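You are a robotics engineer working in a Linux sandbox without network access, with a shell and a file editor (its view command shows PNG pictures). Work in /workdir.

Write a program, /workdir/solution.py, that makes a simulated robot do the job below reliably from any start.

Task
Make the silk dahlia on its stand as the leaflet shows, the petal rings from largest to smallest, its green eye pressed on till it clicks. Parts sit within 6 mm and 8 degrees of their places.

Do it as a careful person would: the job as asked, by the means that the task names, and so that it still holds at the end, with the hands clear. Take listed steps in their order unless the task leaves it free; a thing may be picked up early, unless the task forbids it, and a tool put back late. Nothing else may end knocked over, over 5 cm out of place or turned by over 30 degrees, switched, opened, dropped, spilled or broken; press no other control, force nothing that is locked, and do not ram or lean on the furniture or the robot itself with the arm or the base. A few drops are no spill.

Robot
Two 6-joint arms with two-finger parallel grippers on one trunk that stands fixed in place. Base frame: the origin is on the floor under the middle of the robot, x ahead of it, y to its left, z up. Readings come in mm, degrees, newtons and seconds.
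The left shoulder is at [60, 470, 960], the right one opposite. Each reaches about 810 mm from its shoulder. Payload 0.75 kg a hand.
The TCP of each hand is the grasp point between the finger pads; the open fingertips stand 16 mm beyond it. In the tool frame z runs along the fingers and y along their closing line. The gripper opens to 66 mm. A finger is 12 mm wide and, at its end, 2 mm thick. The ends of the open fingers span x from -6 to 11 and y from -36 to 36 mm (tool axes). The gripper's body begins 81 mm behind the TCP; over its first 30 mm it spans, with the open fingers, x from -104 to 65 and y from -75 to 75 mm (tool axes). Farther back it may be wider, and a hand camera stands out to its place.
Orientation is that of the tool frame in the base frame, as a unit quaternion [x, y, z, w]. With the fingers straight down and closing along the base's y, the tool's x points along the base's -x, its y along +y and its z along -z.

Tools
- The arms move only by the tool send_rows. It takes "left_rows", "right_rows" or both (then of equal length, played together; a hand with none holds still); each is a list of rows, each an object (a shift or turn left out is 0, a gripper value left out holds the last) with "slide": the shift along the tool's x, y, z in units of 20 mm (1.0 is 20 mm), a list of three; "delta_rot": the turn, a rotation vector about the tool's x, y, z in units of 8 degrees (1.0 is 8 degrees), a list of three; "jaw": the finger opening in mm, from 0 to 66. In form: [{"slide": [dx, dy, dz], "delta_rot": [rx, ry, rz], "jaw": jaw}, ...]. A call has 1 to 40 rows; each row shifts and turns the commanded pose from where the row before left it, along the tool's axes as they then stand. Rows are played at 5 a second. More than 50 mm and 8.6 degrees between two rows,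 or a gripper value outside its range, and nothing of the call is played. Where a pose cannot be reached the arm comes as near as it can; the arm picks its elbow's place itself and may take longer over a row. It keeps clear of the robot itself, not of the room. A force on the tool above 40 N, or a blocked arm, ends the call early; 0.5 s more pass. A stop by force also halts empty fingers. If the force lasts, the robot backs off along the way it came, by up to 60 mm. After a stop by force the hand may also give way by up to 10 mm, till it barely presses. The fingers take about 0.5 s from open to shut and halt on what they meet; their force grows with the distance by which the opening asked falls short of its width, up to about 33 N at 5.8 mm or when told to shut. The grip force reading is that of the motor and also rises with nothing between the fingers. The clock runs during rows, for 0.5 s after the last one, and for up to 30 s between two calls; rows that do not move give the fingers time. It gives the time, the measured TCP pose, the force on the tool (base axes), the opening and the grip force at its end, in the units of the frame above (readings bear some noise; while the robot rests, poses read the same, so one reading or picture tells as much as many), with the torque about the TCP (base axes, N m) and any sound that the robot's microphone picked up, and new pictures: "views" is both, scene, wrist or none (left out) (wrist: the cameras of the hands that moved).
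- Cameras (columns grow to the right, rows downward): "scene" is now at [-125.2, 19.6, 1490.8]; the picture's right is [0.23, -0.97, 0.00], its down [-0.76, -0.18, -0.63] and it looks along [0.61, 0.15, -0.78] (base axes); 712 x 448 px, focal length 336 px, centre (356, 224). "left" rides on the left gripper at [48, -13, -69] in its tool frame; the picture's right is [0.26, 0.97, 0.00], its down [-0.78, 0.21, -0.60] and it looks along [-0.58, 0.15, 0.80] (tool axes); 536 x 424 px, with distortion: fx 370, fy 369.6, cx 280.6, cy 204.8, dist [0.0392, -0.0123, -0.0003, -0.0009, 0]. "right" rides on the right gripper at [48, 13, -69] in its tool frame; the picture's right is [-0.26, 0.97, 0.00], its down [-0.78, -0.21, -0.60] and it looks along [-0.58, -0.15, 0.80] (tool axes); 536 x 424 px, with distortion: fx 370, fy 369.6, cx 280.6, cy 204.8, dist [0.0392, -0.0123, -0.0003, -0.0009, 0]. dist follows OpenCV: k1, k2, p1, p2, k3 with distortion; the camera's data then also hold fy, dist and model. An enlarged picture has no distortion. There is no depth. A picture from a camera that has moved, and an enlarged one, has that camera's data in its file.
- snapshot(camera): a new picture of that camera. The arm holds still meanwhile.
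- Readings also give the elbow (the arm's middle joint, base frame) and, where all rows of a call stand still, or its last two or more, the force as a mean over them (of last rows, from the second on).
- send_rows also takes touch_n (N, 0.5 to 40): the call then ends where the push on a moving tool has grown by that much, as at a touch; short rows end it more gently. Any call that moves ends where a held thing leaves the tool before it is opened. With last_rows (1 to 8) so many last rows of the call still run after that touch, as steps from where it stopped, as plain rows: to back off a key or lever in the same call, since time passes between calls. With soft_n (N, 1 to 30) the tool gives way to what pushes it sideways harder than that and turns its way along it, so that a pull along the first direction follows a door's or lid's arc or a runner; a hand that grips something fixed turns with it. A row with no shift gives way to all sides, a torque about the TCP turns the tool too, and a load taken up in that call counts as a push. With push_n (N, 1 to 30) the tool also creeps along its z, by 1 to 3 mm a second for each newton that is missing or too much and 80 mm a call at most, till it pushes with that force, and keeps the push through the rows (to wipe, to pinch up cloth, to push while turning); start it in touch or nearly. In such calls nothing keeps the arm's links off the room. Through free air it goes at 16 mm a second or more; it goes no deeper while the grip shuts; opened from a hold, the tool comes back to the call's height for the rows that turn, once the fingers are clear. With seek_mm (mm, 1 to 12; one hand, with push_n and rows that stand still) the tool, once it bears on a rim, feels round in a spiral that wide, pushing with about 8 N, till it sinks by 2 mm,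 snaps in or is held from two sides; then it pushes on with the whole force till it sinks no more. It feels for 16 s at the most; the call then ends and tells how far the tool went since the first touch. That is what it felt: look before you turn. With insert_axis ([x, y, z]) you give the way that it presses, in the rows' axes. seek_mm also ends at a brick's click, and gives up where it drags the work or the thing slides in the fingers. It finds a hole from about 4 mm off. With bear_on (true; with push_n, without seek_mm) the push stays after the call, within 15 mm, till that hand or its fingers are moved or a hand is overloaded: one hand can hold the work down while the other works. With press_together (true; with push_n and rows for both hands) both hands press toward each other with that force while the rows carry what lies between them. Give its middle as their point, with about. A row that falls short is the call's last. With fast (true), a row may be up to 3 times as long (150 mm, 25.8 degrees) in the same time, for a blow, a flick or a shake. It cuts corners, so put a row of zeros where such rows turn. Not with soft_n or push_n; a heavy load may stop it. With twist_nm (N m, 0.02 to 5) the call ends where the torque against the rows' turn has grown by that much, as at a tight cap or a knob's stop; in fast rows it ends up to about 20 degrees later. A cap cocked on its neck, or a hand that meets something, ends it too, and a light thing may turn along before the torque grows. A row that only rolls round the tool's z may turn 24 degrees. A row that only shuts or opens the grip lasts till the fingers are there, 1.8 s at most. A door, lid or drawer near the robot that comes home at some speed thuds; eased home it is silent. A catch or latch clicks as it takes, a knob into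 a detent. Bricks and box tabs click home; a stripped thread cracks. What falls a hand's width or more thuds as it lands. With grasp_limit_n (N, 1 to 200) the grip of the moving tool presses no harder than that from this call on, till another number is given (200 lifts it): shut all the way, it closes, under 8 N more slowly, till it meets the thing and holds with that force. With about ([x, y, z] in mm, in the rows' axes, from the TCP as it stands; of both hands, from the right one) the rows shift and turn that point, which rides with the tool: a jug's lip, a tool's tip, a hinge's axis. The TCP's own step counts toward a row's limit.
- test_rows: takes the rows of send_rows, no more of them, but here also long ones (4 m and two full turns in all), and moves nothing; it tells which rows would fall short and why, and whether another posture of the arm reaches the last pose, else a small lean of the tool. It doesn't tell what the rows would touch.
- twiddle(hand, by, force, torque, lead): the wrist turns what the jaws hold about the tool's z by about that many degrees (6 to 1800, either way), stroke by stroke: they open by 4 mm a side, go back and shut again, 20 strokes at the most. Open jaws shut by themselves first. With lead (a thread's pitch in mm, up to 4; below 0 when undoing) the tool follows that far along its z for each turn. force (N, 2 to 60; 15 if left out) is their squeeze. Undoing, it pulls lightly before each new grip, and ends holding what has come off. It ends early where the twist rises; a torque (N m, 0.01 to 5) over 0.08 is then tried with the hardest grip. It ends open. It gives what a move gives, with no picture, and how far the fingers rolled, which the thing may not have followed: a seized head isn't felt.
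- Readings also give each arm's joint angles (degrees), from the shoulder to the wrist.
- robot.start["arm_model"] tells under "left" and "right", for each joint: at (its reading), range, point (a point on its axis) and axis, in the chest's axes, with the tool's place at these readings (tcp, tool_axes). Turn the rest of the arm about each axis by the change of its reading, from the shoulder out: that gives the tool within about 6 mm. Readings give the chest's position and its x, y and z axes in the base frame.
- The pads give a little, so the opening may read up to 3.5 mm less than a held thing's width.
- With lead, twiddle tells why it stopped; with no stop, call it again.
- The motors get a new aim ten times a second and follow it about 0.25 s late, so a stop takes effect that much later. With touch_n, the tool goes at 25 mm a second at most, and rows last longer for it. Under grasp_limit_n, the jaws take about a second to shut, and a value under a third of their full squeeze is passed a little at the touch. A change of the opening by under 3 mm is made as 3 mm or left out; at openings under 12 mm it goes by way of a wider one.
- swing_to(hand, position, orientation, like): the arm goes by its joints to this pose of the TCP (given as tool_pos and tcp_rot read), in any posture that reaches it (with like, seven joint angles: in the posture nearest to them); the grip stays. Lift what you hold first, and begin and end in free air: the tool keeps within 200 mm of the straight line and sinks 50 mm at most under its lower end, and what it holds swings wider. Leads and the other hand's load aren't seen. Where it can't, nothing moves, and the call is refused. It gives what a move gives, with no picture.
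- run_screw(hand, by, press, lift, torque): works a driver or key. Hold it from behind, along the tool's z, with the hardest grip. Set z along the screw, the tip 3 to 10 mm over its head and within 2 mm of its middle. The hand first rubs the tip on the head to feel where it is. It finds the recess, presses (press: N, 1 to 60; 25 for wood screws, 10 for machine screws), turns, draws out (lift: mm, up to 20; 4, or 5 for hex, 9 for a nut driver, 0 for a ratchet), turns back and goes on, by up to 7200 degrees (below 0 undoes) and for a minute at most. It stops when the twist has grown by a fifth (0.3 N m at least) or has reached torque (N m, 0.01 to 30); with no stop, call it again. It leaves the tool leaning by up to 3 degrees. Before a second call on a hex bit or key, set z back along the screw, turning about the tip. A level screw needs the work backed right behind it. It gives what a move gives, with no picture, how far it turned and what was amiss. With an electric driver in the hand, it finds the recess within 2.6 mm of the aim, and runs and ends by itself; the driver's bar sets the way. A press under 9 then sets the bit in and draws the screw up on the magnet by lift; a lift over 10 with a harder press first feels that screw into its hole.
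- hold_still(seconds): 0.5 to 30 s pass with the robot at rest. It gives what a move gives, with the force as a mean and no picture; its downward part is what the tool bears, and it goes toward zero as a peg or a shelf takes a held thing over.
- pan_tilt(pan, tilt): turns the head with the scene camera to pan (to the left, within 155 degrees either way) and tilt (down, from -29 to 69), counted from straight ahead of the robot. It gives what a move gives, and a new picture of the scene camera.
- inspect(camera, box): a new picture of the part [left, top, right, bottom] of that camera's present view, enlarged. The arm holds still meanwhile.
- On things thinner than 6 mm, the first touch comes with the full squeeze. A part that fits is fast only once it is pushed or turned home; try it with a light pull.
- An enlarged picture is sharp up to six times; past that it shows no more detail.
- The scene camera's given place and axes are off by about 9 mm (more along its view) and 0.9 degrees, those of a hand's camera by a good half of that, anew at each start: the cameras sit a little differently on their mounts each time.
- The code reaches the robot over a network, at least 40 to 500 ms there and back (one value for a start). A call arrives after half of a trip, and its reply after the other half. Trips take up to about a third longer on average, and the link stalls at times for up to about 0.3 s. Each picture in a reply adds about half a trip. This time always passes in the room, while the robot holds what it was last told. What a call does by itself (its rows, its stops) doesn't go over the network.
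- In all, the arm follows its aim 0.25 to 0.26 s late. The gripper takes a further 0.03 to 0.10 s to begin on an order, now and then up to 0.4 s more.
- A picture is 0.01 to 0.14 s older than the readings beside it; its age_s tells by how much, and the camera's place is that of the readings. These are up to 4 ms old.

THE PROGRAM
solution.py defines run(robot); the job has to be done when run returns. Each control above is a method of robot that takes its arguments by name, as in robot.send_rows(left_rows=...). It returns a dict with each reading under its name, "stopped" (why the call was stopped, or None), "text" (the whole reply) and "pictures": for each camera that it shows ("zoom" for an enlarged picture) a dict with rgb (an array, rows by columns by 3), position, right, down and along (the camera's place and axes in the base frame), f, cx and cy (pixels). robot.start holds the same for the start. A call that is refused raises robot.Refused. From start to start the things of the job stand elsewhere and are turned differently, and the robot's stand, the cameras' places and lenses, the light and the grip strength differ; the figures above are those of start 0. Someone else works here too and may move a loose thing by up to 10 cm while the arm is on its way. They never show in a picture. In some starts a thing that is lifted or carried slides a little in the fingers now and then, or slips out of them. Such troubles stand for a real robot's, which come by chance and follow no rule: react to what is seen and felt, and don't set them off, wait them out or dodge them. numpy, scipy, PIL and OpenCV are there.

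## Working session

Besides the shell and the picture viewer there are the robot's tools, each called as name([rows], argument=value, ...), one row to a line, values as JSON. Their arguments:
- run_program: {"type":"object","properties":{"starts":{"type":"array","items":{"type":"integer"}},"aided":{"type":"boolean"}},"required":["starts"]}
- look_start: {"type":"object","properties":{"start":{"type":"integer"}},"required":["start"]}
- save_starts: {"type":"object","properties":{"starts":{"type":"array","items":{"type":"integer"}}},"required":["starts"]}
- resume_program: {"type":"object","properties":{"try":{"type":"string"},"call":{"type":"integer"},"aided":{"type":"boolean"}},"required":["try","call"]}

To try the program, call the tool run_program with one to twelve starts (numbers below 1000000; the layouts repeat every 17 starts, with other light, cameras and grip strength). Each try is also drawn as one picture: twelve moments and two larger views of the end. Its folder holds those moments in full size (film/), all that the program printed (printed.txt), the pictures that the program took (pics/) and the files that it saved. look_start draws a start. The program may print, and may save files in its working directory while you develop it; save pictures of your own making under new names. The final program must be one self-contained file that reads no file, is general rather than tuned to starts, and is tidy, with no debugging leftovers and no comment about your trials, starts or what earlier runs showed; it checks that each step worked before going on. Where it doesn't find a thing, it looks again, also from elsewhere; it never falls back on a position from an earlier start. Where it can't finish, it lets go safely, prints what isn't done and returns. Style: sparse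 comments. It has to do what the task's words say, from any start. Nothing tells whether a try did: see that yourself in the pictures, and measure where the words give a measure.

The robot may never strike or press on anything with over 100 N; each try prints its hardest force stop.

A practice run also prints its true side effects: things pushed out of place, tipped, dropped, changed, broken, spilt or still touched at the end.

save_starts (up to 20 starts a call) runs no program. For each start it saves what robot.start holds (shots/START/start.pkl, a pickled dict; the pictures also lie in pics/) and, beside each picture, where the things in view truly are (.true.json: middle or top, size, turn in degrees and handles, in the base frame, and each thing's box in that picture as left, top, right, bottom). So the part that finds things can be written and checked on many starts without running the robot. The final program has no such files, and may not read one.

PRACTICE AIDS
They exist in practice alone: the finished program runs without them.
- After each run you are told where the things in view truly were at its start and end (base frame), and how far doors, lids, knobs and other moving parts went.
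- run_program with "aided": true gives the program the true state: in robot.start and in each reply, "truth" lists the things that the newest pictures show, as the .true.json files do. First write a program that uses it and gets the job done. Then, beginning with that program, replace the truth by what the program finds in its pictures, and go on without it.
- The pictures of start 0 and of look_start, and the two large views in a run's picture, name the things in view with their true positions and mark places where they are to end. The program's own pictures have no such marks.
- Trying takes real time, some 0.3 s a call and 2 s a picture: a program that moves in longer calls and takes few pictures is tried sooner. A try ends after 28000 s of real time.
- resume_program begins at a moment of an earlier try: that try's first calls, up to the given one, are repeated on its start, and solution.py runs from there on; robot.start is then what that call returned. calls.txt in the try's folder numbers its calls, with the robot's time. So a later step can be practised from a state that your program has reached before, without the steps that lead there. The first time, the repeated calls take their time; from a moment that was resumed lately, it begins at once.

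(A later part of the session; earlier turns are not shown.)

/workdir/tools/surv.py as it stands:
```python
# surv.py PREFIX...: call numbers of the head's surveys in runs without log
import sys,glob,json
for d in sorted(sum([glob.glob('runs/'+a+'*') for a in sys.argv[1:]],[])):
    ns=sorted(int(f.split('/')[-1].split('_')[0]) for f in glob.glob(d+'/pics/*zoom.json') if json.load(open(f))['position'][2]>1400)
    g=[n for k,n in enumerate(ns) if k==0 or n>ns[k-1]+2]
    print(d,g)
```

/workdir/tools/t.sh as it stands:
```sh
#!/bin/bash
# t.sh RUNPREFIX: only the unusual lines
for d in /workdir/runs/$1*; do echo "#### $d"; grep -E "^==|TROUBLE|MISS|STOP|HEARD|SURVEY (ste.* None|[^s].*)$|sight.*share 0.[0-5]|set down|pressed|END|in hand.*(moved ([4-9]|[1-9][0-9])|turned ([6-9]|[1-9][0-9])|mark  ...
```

```bash
cd /workdir && cat final.sh && ./final.sh && md5sum solution.py && wc -l solution.py && grep -n "note(\|# dev\|truth\|open(\|pickle\|imwrite" solution.py; tools/t.sh 094 | cut -c1-220 | head -80
```

```text
#!/bin/bash
# final build: no dev lines
cd /workdir; cat src/[a-y]_*.py | grep -v -E '^\s*(if .*: )?note\(|# dev$' > solution.py; python3 -m py_compile solution.py && grep -n -E "note|print\(" solution.py; wc solution.py
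2023:        print(f"The {hand.hand} hand could not be put away.")
2031:        print(f"Stopped, as {trouble}. Not in place: {', '.join(part.name for part in job.loose)}.")
  2034  13078 103016 solution.py
64ba4eec2acc0749cb0f59f5ddbb9359  solution.py
2034 solution.py
#### /workdir/runs/094_start279
== align []
  [96]    sight stand's hole [421.39  57.13 764.7 ] share 0.53
== put_on ['stamen crown']
  [686] in hand [ 0.47  0.13 19.06] moved 4.0 turned 1.0 lean 37.4 side -0.5 seen 39.5 0.1 mark 0.69 27.7
== put_on ['eye']
  [727] TROUBLE a place is out of the right hand's reach
  [732] set down eye [ 525.5  -449.5   748.34] tilt 10
  [790] pressed [ 3.5   2.98 -1.19] [ 2.3  2.5 10.7]
  [790] MISS [ 3.5   2.98 -1.19] [ 2.3  2.5 10.7]
  [817] pressed [ -0.53  -0.44 -10.96] [-1.2 -0.9 12.1]
END calls 831 cpu 101
#### /workdir/runs/094_start280
== put_on ['eye']
  [774] pressed [  0.39  -0.03 -13.73] [-0.2  0.5 11.8]
END calls 788 cpu 82
#### /workdir/runs/094_start281
== set_stem []
  [201] MISS
== put_on ['48 mm ring']
  [702] TROUBLE the 48 mm ring is not where it was seen
== put_on ['eye']
  [858] pressed [ -0.57  -0.14 -10.87] [ 0.1  0.4 10.8]
END calls 872 cpu 99
#### /workdir/runs/094_start282
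== put_on ['eye']
  [733] TROUBLE a place is out of the right hand's reach
  [738] set down eye [ 525.5  -449.5   748.31] tilt 10
  [815] pressed [ -0.41   0.1  -12.91] [ 1.7  3.6 14.2]
END calls 829 cpu 99
#### /workdir/runs/094_start283
== put_on ['48 mm ring']
  [634] TROUBLE the stem's tip is not where it was expected
== put_on ['eye']
  [781] TROUBLE the grip on the eye is poor
  [856] pressed [-0.12  0.56 -8.72] [2.5 2.5 9. ]
END calls 870 cpu 103
#### /workdir/runs/094_start284
== put_on ['second leaf collar']
  [260] TROUBLE the second leaf collar is not where it was seen
== put_on ['eye']
  [795] pressed [-0.32 -0.57 -9.84] [ 3.3  5.  14.5]
END calls 809 cpu 91
#### /workdir/runs/094_start285
== put_on ['second leaf collar']
  [264] in hand [-2.67 -0.94  7.51] moved 12.7 turned 36.8 lean 34.8 side -21.0 seen 34.7 -21.2 mark 0.63 11.2
  [266] STOP stopped in row 4 (right hand): the held thing left the tool; the commanded pose is now the measured one
  [266] TROUBLE stopped in row 4 (right hand): the held thing left the tool; the commanded pose is now the measured one
== put_on ['eye']
  [785] pressed [ -0.76  -0.25 -10.58] [-0.5 -0.1  9.2]
END calls 799 cpu 91
#### /workdir/runs/094_start286
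== survey []
  [13] SURVEY eye None None
== align []
  [124] SURVEY eye None None
  [134] SURVEY eye None None
== put_on ['82 mm ring']
  [533] MISS [-0.32 -1.48 -0.12] [ 6.8 -5.   6.9]
== put_on ['eye']
  [764] pressed [  0.22  -0.31 -10.65] [0.2 1.4 8.8]
END calls 778 cpu 89
```

```bash
cd /workdir && cp solution.py /tmp/final_095.py && cp solution.py final_095.bak && md5sum solution.py
```

```text
64ba4eec2acc0749cb0f59f5ddbb9359  solution.py
```

run_program(starts=[287,288,289,290,291,292,293,294])

```text
start 287: the program ran to its end; ended at 1864 s after 1154 calls; force stops 0; side effects: none; picture: runs/095_start287/film.png
truly, at the start (base frame, mm): flower stand middle [380.0, 71.0, 760.0], turned 163.0 degrees; dahlia stem middle [562.0, -280.0, 837.0], turned -89.0 degrees; dahlia leaf collar middle [522.0, -162.0, 757.0], turned -89.0 degrees; dahlia leaf collar middle [589.0, -162.0, 757.0], turned -89.0 degrees; dahlia calyx middle [438.0, -98.0, 754.0], turned 44.0 degrees; petal ring middle [510.0, 406.0, 754.0], turned -5.0 degrees; petal ring middle [347.0, 308.0, 758.0], turned -96.0 degrees; petal ring middle [307.0, 464.0, 760.0], turned 43.0 degrees; petal ring middle [517.0, 267.0, 758.0], turned -109.0 degrees; petal ring middle [355.0, -89.0, 762.0], turned 89.0 degrees; petal ring middle [384.0, -311.0, 760.0], turned 25.0 degrees; stamen crown middle [487.0, -279.0, 755.0], turned 152.0 degrees; flower eye middle [388.0, -243.0, 755.0], turned -38.0 degrees; dahlia trimmings board middle [474.0, -203.0, 757.0], turned -89.0 degrees; dahlia parts board middle [443.0, 397.0, 747.0], turned -90.0 degrees
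truly, at the end (base frame, mm): flower stand middle [380.0, 71.0, 760.0], turned 163.0 degrees; dahlia stem middle [379.0, 69.0, 835.0], turned -87.0 degrees; dahlia leaf collar middle [539.0, -152.0, 757.0], turned -119.0 degrees; dahlia leaf collar middle [380.0, 70.0, 811.0], turned -43.0 degrees; dahlia calyx middle [439.0, -98.0, 754.0], turned 44.0 degrees; petal ring middle [510.0, 406.0, 754.0], turned -5.0 degrees; petal ring middle [347.0, 308.0, 758.0], turned -96.0 degrees; petal ring middle [307.0, 464.0, 760.0], turned 43.0 degrees; petal ring middle [517.0, 267.0, 758.0], turned -109.0 degrees; petal ring middle [356.0, -89.0, 762.0], turned 89.0 degrees; petal ring middle [386.0, -311.0, 760.0], turned 26.0 degrees; stamen crown middle [489.0, -278.0, 755.0], turned 152.0 degrees; flower eye middle [389.0, -244.0, 755.0], turned -38.0 degrees; dahlia parts board middle [443.0, 397.0, 747.0], turned -90.0 degrees
Stopped, as the second leaf collar is not in the fingers. Not in place: second leaf collar, calyx, 124 mm ring, 110 mm ring, 96 mm ring, 82 mm ring, 62 mm ring, 48 mm ring, stamen crown, eye.

start 288: the program ran to its end; ended at 1425 s after 852 calls; force stops 0; side effects: none; picture: runs/095_start288/film.png
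truly, at the start (base frame, mm): flower stand middle [483.0, -13.0, 760.0], turned -55.0 degrees; dahlia stem middle [552.0, -308.0, 837.0], turned -90.0 degrees; dahlia leaf collar middle [513.0, -190.0, 757.0], turned -90.0 degrees; dahlia leaf collar middle [596.0, -194.0, 757.0], turned -74.0 degrees; dahlia calyx middle [445.0, -150.0, 754.0], turned -90.0 degrees; petal ring middle [516.0, 417.0, 754.0], turned -6.0 degrees; petal ring middle [339.0, 277.0, 758.0], turned 142.0 degrees; petal ring middle [350.0, 424.0, 760.0], turned -20.0 degrees; petal ring middle [531.0, 216.0, 761.0], turned -93.0 degrees; petal ring middle [324.0, -200.0, 762.0], turned -97.0 degrees; petal ring middle [372.0, -347.0, 760.0], turned 133.0 degrees; stamen crown middle [585.0, -359.0, 750.0], turned 158.0 degrees; flower eye middle [447.0, -336.0, 755.0], turned -54.0 degrees; dahlia trimmings board middle [465.0, -230.0, 757.0], turned -90.0 degrees; dahlia parts board middle [472.0, 336.0, 747.0], turned -96.0 degrees
truly, at the end (base frame, mm): flower stand middle [483.0, -13.0, 760.0], turned -55.0 degrees; dahlia leaf collar middle [482.0, -13.0, 811.0], turned 21.0 degrees; dahlia leaf collar middle [481.0, -15.0, 829.0], turned 21.0 degrees; dahlia calyx middle [481.0, -15.0, 844.0], turned -159.0 degrees; petal ring middle [481.0, -15.0, 856.0], turned 83.0 degrees; petal ring middle [481.0, -15.0, 869.0], turned -34.0 degrees; petal ring middle [480.0, -15.0, 881.0], turned 137.0 degrees; petal ring middle [480.0, -15.0, 891.0], turned -48.0 degrees; petal ring middle [480.0, -16.0, 900.0], turned 96.0 degrees; petal ring middle [480.0, -15.0, 907.0], turned -20.0 degrees; stamen crown middle [480.0, -16.0, 911.0], turned -49.0 degrees; flower eye middle [480.0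, -15.0, 921.0], turned 132.0 degrees; dahlia parts board middle [472.0, 336.0, 747.0], turned -96.0 degrees

start 289: the program ran to its end; ended at 1336 s after 864 calls; force stops 0; side effects: none; picture: runs/095_start289/film.png
truly, at the start (base frame, mm): flower stand middle [484.0, -75.0, 760.0], turned 155.0 degrees; dahlia stem middle [652.0, -358.0, 837.0], turned -90.0 degrees; dahlia leaf collar middle [613.0, -240.0, 757.0], turned -90.0 degrees; dahlia leaf collar middle [710.0, -249.0, 757.0], turned 178.0 degrees; dahlia calyx middle [520.0, -244.0, 754.0], turned -176.0 degrees; petal ring middle [636.0, 403.0, 751.0], turned 94.0 degrees; petal ring middle [502.0, 157.0, 757.0], turned 125.0 degrees; petal ring middle [457.0, 392.0, 760.0], turned 159.0 degrees; petal ring middle [661.0, 165.0, 761.0], turned 29.0 degrees; petal ring middle [436.0, -332.0, 762.0], turned -141.0 degrees; petal ring middle [714.0, -317.0, 760.0], turned 15.0 degrees; stamen crown middle [552.0, -406.0, 752.0], turned 108.0 degrees; flower eye middle [502.0, -316.0, 755.0], turned -178.0 degrees; dahlia trimmings board middle [565.0, -280.0, 757.0], turned -90.0 degrees
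truly, at the end (base frame, mm): flower stand middle [484.0, -75.0, 760.0], turned 155.0 degrees; dahlia leaf collar middle [485.0, -74.0, 829.0], turned -43.0 degrees; dahlia leaf collar middle [485.0, -74.0, 811.0], turned 137.0 degrees; petal ring middle [484.0, -73.0, 856.0], turned -37.0 degrees; petal ring middle [484.0, -73.0, 869.0], turned 147.0 degrees; petal ring middle [483.0, -72.0, 881.0], turned -45.0 degrees; petal ring middle [484.0, -71.0, 891.0], turned -86.0 degrees; petal ring middle [484.0, -71.0, 900.0], turned 133.0 degrees; petal ring middle [484.0, -71.0, 907.0], turned 99.0 degrees; stamen crown middle [484.0, -71.0, 911.0], turned -170.0 degrees; flower eye middle [484.0, -71.0, 921.0], turned 21.0 degrees

start 290: the program ran to its end; ended at 1457 s after 831 calls; force stops 0; side effects: none; picture: runs/095_start290/film.png
truly, at the start (base frame, mm): flower stand middle [397.0, -22.0, 760.0], turned 150.0 degrees; dahlia stem middle [570.0, -413.0, 837.0], turned -90.0 degrees; dahlia leaf collar middle [532.0, -295.0, 757.0], turned -90.0 degrees; dahlia leaf collar middle [599.0, -295.0, 757.0], turned -90.0 degrees; dahlia calyx middle [464.0, -254.0, 754.0], turned -90.0 degrees; petal ring middle [564.0, 324.0, 754.0], turned -108.0 degrees; petal ring middle [366.0, 146.0, 758.0], turned -164.0 degrees; petal ring middle [299.0, 351.0, 757.0], turned -160.0 degrees; petal ring middle [561.0, 175.0, 761.0], turned -135.0 degrees; petal ring middle [349.0, -265.0, 762.0], turned 27.0 degrees; petal ring middle [418.0, -447.0, 760.0], turned 105.0 degrees; stamen crown middle [523.0, -434.0, 755.0], turned 156.0 degrees; flower eye middle [593.0, -478.0, 747.0], turned -56.0 degrees; dahlia trimmings board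 middle [483.0, -334.0, 757.0], turned -90.0 degrees; dahlia parts board middle [452.0, 232.0, 747.0], turned -93.0 degrees
truly, at the end (base frame, mm): flower stand middle [397.0, -22.0, 760.0], turned 150.0 degrees; dahlia leaf collar middle [398.0, -24.0, 811.0], turned 57.0 degrees; dahlia leaf collar middle [398.0, -24.0, 829.0], turned 60.0 degrees; petal ring middle [398.0, -24.0, 856.0], turned -128.0 degrees; petal ring middle [398.0, -24.0, 869.0], turned -117.0 degrees; petal ring middle [398.0, -25.0, 881.0], turned 30.0 degrees; petal ring middle [398.0, -25.0, 891.0], turned 82.0 degrees; petal ring middle [398.0, -25.0, 900.0], turned 143.0 degrees; petal ring middle [398.0, -26.0, 907.0], turned 75.0 degrees; stamen crown middle [398.0, -26.0, 911.0], turned -154.0 degrees; flower eye middle [398.0, -26.0, 921.0], turned -96.0 degrees; dahlia trimmings board middle [480.0, -336.0, 757.0], turned -90.0 degrees

start 291: the program ran to its end; ended at 1400 s after 807 calls; force stops 0; side effects: none; picture: runs/095_start291/film.png
truly, at the start (base frame, mm): flower stand middle [486.0, 19.0, 760.0], turned 12.0 degrees; dahlia stem middle [557.0, -357.0, 837.0], turned -85.0 degrees; dahlia leaf collar middle [531.0, -148.0, 751.0], turned -73.0 degrees; dahlia leaf collar middle [600.0, -186.0, 757.0], turned -76.0 degrees; dahlia calyx middle [531.0, -261.0, 754.0], turned -49.0 degrees; petal ring middle [546.0, 415.0, 754.0], turned 118.0 degrees; petal ring middle [350.0, 174.0, 756.0], turned -91.0 degrees; petal ring middle [315.0, 353.0, 758.0], turned -79.0 degrees; petal ring middle [541.0, 198.0, 761.0], turned -84.0 degrees; petal ring middle [321.0, -212.0, 762.0], turned -65.0 degrees; petal ring middle [379.0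, -329.0, 760.0], turned -65.0 degrees; stamen crown middle [391.0, -391.0, 755.0], turned 117.0 degrees; flower eye middle [536.0, -320.0, 755.0], turned 82.0 degrees; dahlia trimmings board middle [464.0, -287.0, 757.0], turned -85.0 degrees; dahlia parts board middle [471.0, 299.0, 747.0], turned -91.0 degrees; dahlia leaflet middle [757.0, 7.0, 873.0], turned -92.0 degrees
truly, at the end (base frame, mm): flower stand middle [486.0, 19.0, 760.0], turned 12.0 degrees; dahlia leaf collar middle [484.0, 20.0, 829.0], turned -13.0 degrees; dahlia leaf collar middle [485.0, 19.0, 811.0], turned -13.0 degrees; petal ring middle [484.0, 20.0, 856.0], turned -10.0 degrees; petal ring middle [484.0, 21.0, 869.0], turned -14.0 degrees; petal ring middle [484.0, 21.0, 881.0], turned 24.0 degrees; petal ring middle [484.0, 21.0, 891.0], turned 27.0 degrees; petal ring middle [484.0, 21.0, 900.0], turned 106.0 degrees; petal ring middle [484.0, 21.0, 907.0], turned 126.0 degrees; stamen crown middle [484.0, 21.0, 911.0], turned -39.0 degrees; flower eye middle [484.0, 22.0, 921.0], turned -139.0 degrees; dahlia parts board middle [471.0, 299.0, 747.0], turned -91.0 degrees; dahlia trimmings board middle [464.0, -287.0, 757.0], turned -85.0 degrees

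start 292: the program ran to its end; ended at 1257 s after 805 calls; force stops 0; side effects: none; picture: runs/095_start292/film.png
truly, at the start (base frame, mm): flower stand middle [493.0, 19.0, 760.0], turned -158.0 degrees; dahlia stem middle [552.0, -358.0, 837.0], turned -90.0 degrees; dahlia leaf collar middle [331.0, -362.0, 757.0], turned -92.0 degrees; dahlia leaf collar middle [609.0, -172.0, 757.0], turned 76.0 degrees; dahlia calyx middle [495.0, -223.0, 754.0], turned -100.0 degrees; petal ring middle [528.0, 413.0, 753.0], turned 37.0 degrees; petal ring middle [399.0, 179.0, 758.0], turned 96.0 degrees; petal ring middle [328.0, 416.0, 759.0], turned 157.0 degrees; petal ring middle [550.0, 214.0, 761.0], turned -90.0 degrees; petal ring middle [317.0, -190.0, 762.0], turned -174.0 degrees; petal ring middle [626.0, -331.0, 754.0], turned -90.0 degrees; stamen crown middle [555.0, -305.0, 755.0], turned 24.0 degrees; flower eye middle [477.0, -354.0, 755.0], turned -81.0 degrees; dahlia trimmings board middle [465.0, -280.0, 757.0], turned -90.0 degrees; dahlia parts board middle [465.0, 290.0, 747.0], turned -90.0 degrees
truly, at the end (base frame, mm): flower stand middle [493.0, 19.0, 760.0], turned -158.0 degrees; dahlia leaf collar middle [491.0, 18.0, 811.0], turned 130.0 degrees; dahlia leaf collar middle [491.0, 18.0, 829.0], turned 132.0 degrees; petal ring middle [491.0, 17.0, 856.0], turned -83.0 degrees; petal ring middle [491.0, 18.0, 869.0], turned -167.0 degrees; petal ring middle [491.0, 17.0, 881.0], turned 29.0 degrees; petal ring middle [490.0, 16.0, 891.0], turned 151.0 degrees; petal ring middle [490.0, 17.0, 900.0], turned 27.0 degrees; petal ring middle [490.0, 16.0, 907.0], turned -95.0 degrees; stamen crown middle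 [490.0, 16.0, 911.0], turned 160.0 degrees; flower eye middle [490.0, 16.0, 921.0], turned 74.0 degrees; dahlia trimmings board middle [466.0, -280.0, 757.0], turned -90.0 degrees

start 293: the program ran to its end; ended at 1208 s after 791 calls; force stops 0; side effects: none; picture: runs/095_start293/film.png
truly, at the start (base frame, mm): flower stand middle [424.0, 56.0, 760.0], turned -79.0 degrees; dahlia stem middle [552.0, -358.0, 837.0], turned -90.0 degrees; dahlia leaf collar middle [331.0, -198.0, 757.0], turned -51.0 degrees; dahlia leaf collar middle [629.0, -363.0, 750.0], turned 121.0 degrees; dahlia calyx middle [499.0, -215.0, 754.0], turned -71.0 degrees; petal ring middle [497.0, 380.0, 754.0], turned -93.0 degrees; petal ring middle [308.0, 212.0, 758.0], turned 86.0 degrees; petal ring middle [322.0, 419.0, 760.0], turned -175.0 degrees; petal ring middle [446.0, 226.0, 761.0], turned 35.0 degrees; petal ring middle [592.0, -167.0, 762.0], turned -107.0 degrees; petal ring middle [377.0, -298.0, 760.0], turned -77.0 degrees; stamen crown middle [534.0, -398.0, 755.0], turned -158.0 degrees; flower eye middle [480.0, -369.0, 755.0], turned 17.0 degrees; dahlia trimmings board middle [465.0, -280.0, 757.0], turned -90.0 degrees; dahlia parts board middle [446.0, 306.0, 747.0], turned -93.0 degrees
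truly, at the end (base frame, mm): flower stand middle [424.0, 56.0, 760.0], turned -79.0 degrees; dahlia leaf collar middle [425.0, 55.0, 811.0], turned 154.0 degrees; dahlia leaf collar middle [425.0, 55.0, 829.0], turned 154.0 degrees; petal ring middle [426.0, 54.0, 856.0], turned 30.0 degrees; petal ring middle [426.0, 55.0, 869.0], turned 156.0 degrees; petal ring middle [426.0, 54.0, 881.0], turned -116.0 degrees; petal ring middle [426.0, 54.0, 891.0], turned 41.0 degrees; petal ring middle [427.0, 54.0, 900.0], turned -52.0 degrees; petal ring middle [427.0, 54.0, 907.0], turned 112.0 degrees; stamen crown middle [427.0, 54.0, 911.0], turned 174.0 degrees; flower eye middle [427.0, 54.0, 921.0], turned 134.0 degrees; dahlia parts board middle [446.0, 306.0, 747.0], turned -93.0 degrees; dahlia trimmings board middle [465.0, -280.0, 757.0], turned -90.0 degrees

start 294: the program ran to its end; ended at 1284 s after 785 calls; force stops 0; side effects: none; picture: runs/095_start294/film.png
truly, at the start (base frame, mm): flower stand middle [405.0, -38.0, 760.0], turned -141.0 degrees; dahlia stem middle [558.0, -400.0, 837.0], turned -89.0 degrees; dahlia leaf collar middle [516.0, -283.0, 757.0], turned -89.0 degrees; dahlia leaf collar middle [583.0, -281.0, 757.0], turned -89.0 degrees; dahlia calyx middle [447.0, -244.0, 754.0], turned -89.0 degrees; petal ring middle [580.0, 367.0, 754.0], turned 178.0 degrees; petal ring middle [378.0, 138.0, 758.0], turned 118.0 degrees; petal ring middle [408.0, 365.0, 760.0], turned 174.0 degrees; petal ring middle [559.0, 180.0, 761.0], turned -61.0 degrees; petal ring middle [305.0, -257.0, 756.0], turned 18.0 degrees; petal ring middle [366.0, -424.0, 760.0], turned -12.0 degrees; stamen crown middle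 [465.0, -462.0, 747.0], turned -39.0 degrees; flower eye middle [514.0, -370.0, 755.0], turned 52.0 degrees; dahlia trimmings board middle [469.0, -324.0, 757.0], turned -89.0 degrees; dahlia parts board middle [448.0, 256.0, 747.0], turned -88.0 degrees; dahlia leaflet middle [756.0, -17.0, 873.0], turned -88.0 degrees
truly, at the end (base frame, mm): flower stand middle [405.0, -38.0, 760.0], turned -141.0 degrees; dahlia leaf collar middle [403.0, -37.0, 811.0], turned 83.0 degrees; dahlia leaf collar middle [403.0, -37.0, 829.0], turned 79.0 degrees; petal ring middle [402.0, -38.0, 856.0], turned -124.0 degrees; petal ring middle [402.0, -37.0, 869.0], turned -124.0 degrees; petal ring middle [402.0, -37.0, 881.0], turned -100.0 degrees; petal ring middle [401.0, -37.0, 891.0], turned 158.0 degrees; petal ring middle [401.0, -37.0, 900.0], turned 136.0 degrees; petal ring middle [401.0, -37.0, 907.0], turned -46.0 degrees; stamen crown middle [401.0, -37.0, 911.0], turned -77.0 degrees; flower eye middle [401.0, -37.0, 921.0], turned 109.0 degrees; dahlia trimmings board middle [469.0, -324.0, 757.0], turned -89.0 degrees; dahlia parts board middle [448.0, 256.0, 747.0], turned -88.0 degrees
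```

```bash
cd /workdir && python3 tools/surv.py 095 && cat tools/pics.py && sed -n 255,330p runs/095_start287/calls.txt | cut -c1-150
```

```text
runs/095_start287 [5, 138, 148, 265, 305, 344, 383, 422, 461, 499, 536, 573, 612, 649, 752, 792, 835, 880, 921, 963, 1004, 1050, 1095, 1136, 1176]
runs/095_start288 [5, 134]
runs/095_start289 [5, 134, 631]
runs/095_start290 [5, 139, 149, 821]
runs/095_start291 [5, 138, 146]
runs/095_start292 [5, 135, 145]
runs/095_start293 [5, 43, 173]
runs/095_start294 [5, 140, 150]
# pics.py RUN from to [cols] [W]: the program's hand pictures of a run without log
import sys,json; sys.path.insert(0,'/workdir/tools')
from logs import *
run,a,b=sys.argv[1],int(sys.argv[2]),int(sys.argv[3]); ims=[];lab=[]
for f in sorted(glob.glob(run+'/pics/*zoom.png'),key=lambda f:int(f.split('/')[-1].split('_')[0])):
    n=int(f.split('/')[-1].split('_')[0]); im=cv2.imread(f)
    if a<=n<=b and im.shape[1]<600: ims.append(im[...,::-1]); lab.append(n)
cols=int(sys.argv[4]) if len(sys.argv)>4 else 8
sheet(ims,cols,1400//cols,labels=lab); print(len(ims))
255 447.8 s send_rows
256 448.9 s send_rows
257 450.0 s send_rows
258 451.1 s send_rows
259 452.1 s send_rows
260 454.0 s send_rows
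261 455.1 s send_rows
262 456.2 s send_rows
263 458.1 s send_rows
264 459.1 s send_rows
265 460.4 s send_rows
266 462.3 s send_rows
267 463.8 s send_rows
268 470.9 s send_rows
269 471.1 s inspect
270 471.4 s inspect
271 471.7 s inspect
272 472.0 s inspect
273 472.3 s inspect
274 472.5 s inspect
275 472.8 s inspect
276 473.1 s inspect
277 481.0 s send_rows
278 481.2 s inspect
279 481.6 s inspect
280 485.2 s send_rows
281 485.4 s inspect
282 486.4 s inspect
283 489.1 s send_rows
284 489.3 s inspect
285 489.8 s inspect
286 492.9 s send_rows
287 495.3 s send_rows
288 497.2 s send_rows
289 497.4 s inspect
290 498.8 s send_rows
291 500.1 s send_rows
292 501.3 s send_rows
293 502.4 s send_rows
294 503.4 s send_rows
295 504.7 s send_rows
296 505.7 s send_rows
297 508.0 s send_rows
298 509.1 s send_rows
299 510.2 s send_rows
300 512.1 s send_rows
301 513.3 s send_rows
302 514.6 s send_rows
303 516.5 s send_rows
304 518.0 s send_rows
305 522.9 s send_rows
306 523.1 s inspect
307 523.4 s inspect
308 523.7 s inspect
309 523.9 s inspect
310 524.3 s inspect
311 524.6 s inspect
312 524.9 s inspect
313 525.1 s inspect
314 533.2 s send_rows
315 533.4 s inspect
316 533.7 s inspect
317 537.2 s send_rows
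318 537.4 s inspect
319 538.3 s inspect
320 541.2 s send_rows
321 541.5 s inspect
322 542.1 s inspect
323 545.3 s send_rows
324 554.6 s send_rows
325 556.7 s send_rows
326 556.9 s inspect
327 558.5 s send_rows
328 559.6 s send_rows
329 560.9 s send_rows
330 562.0 s send_rows
```

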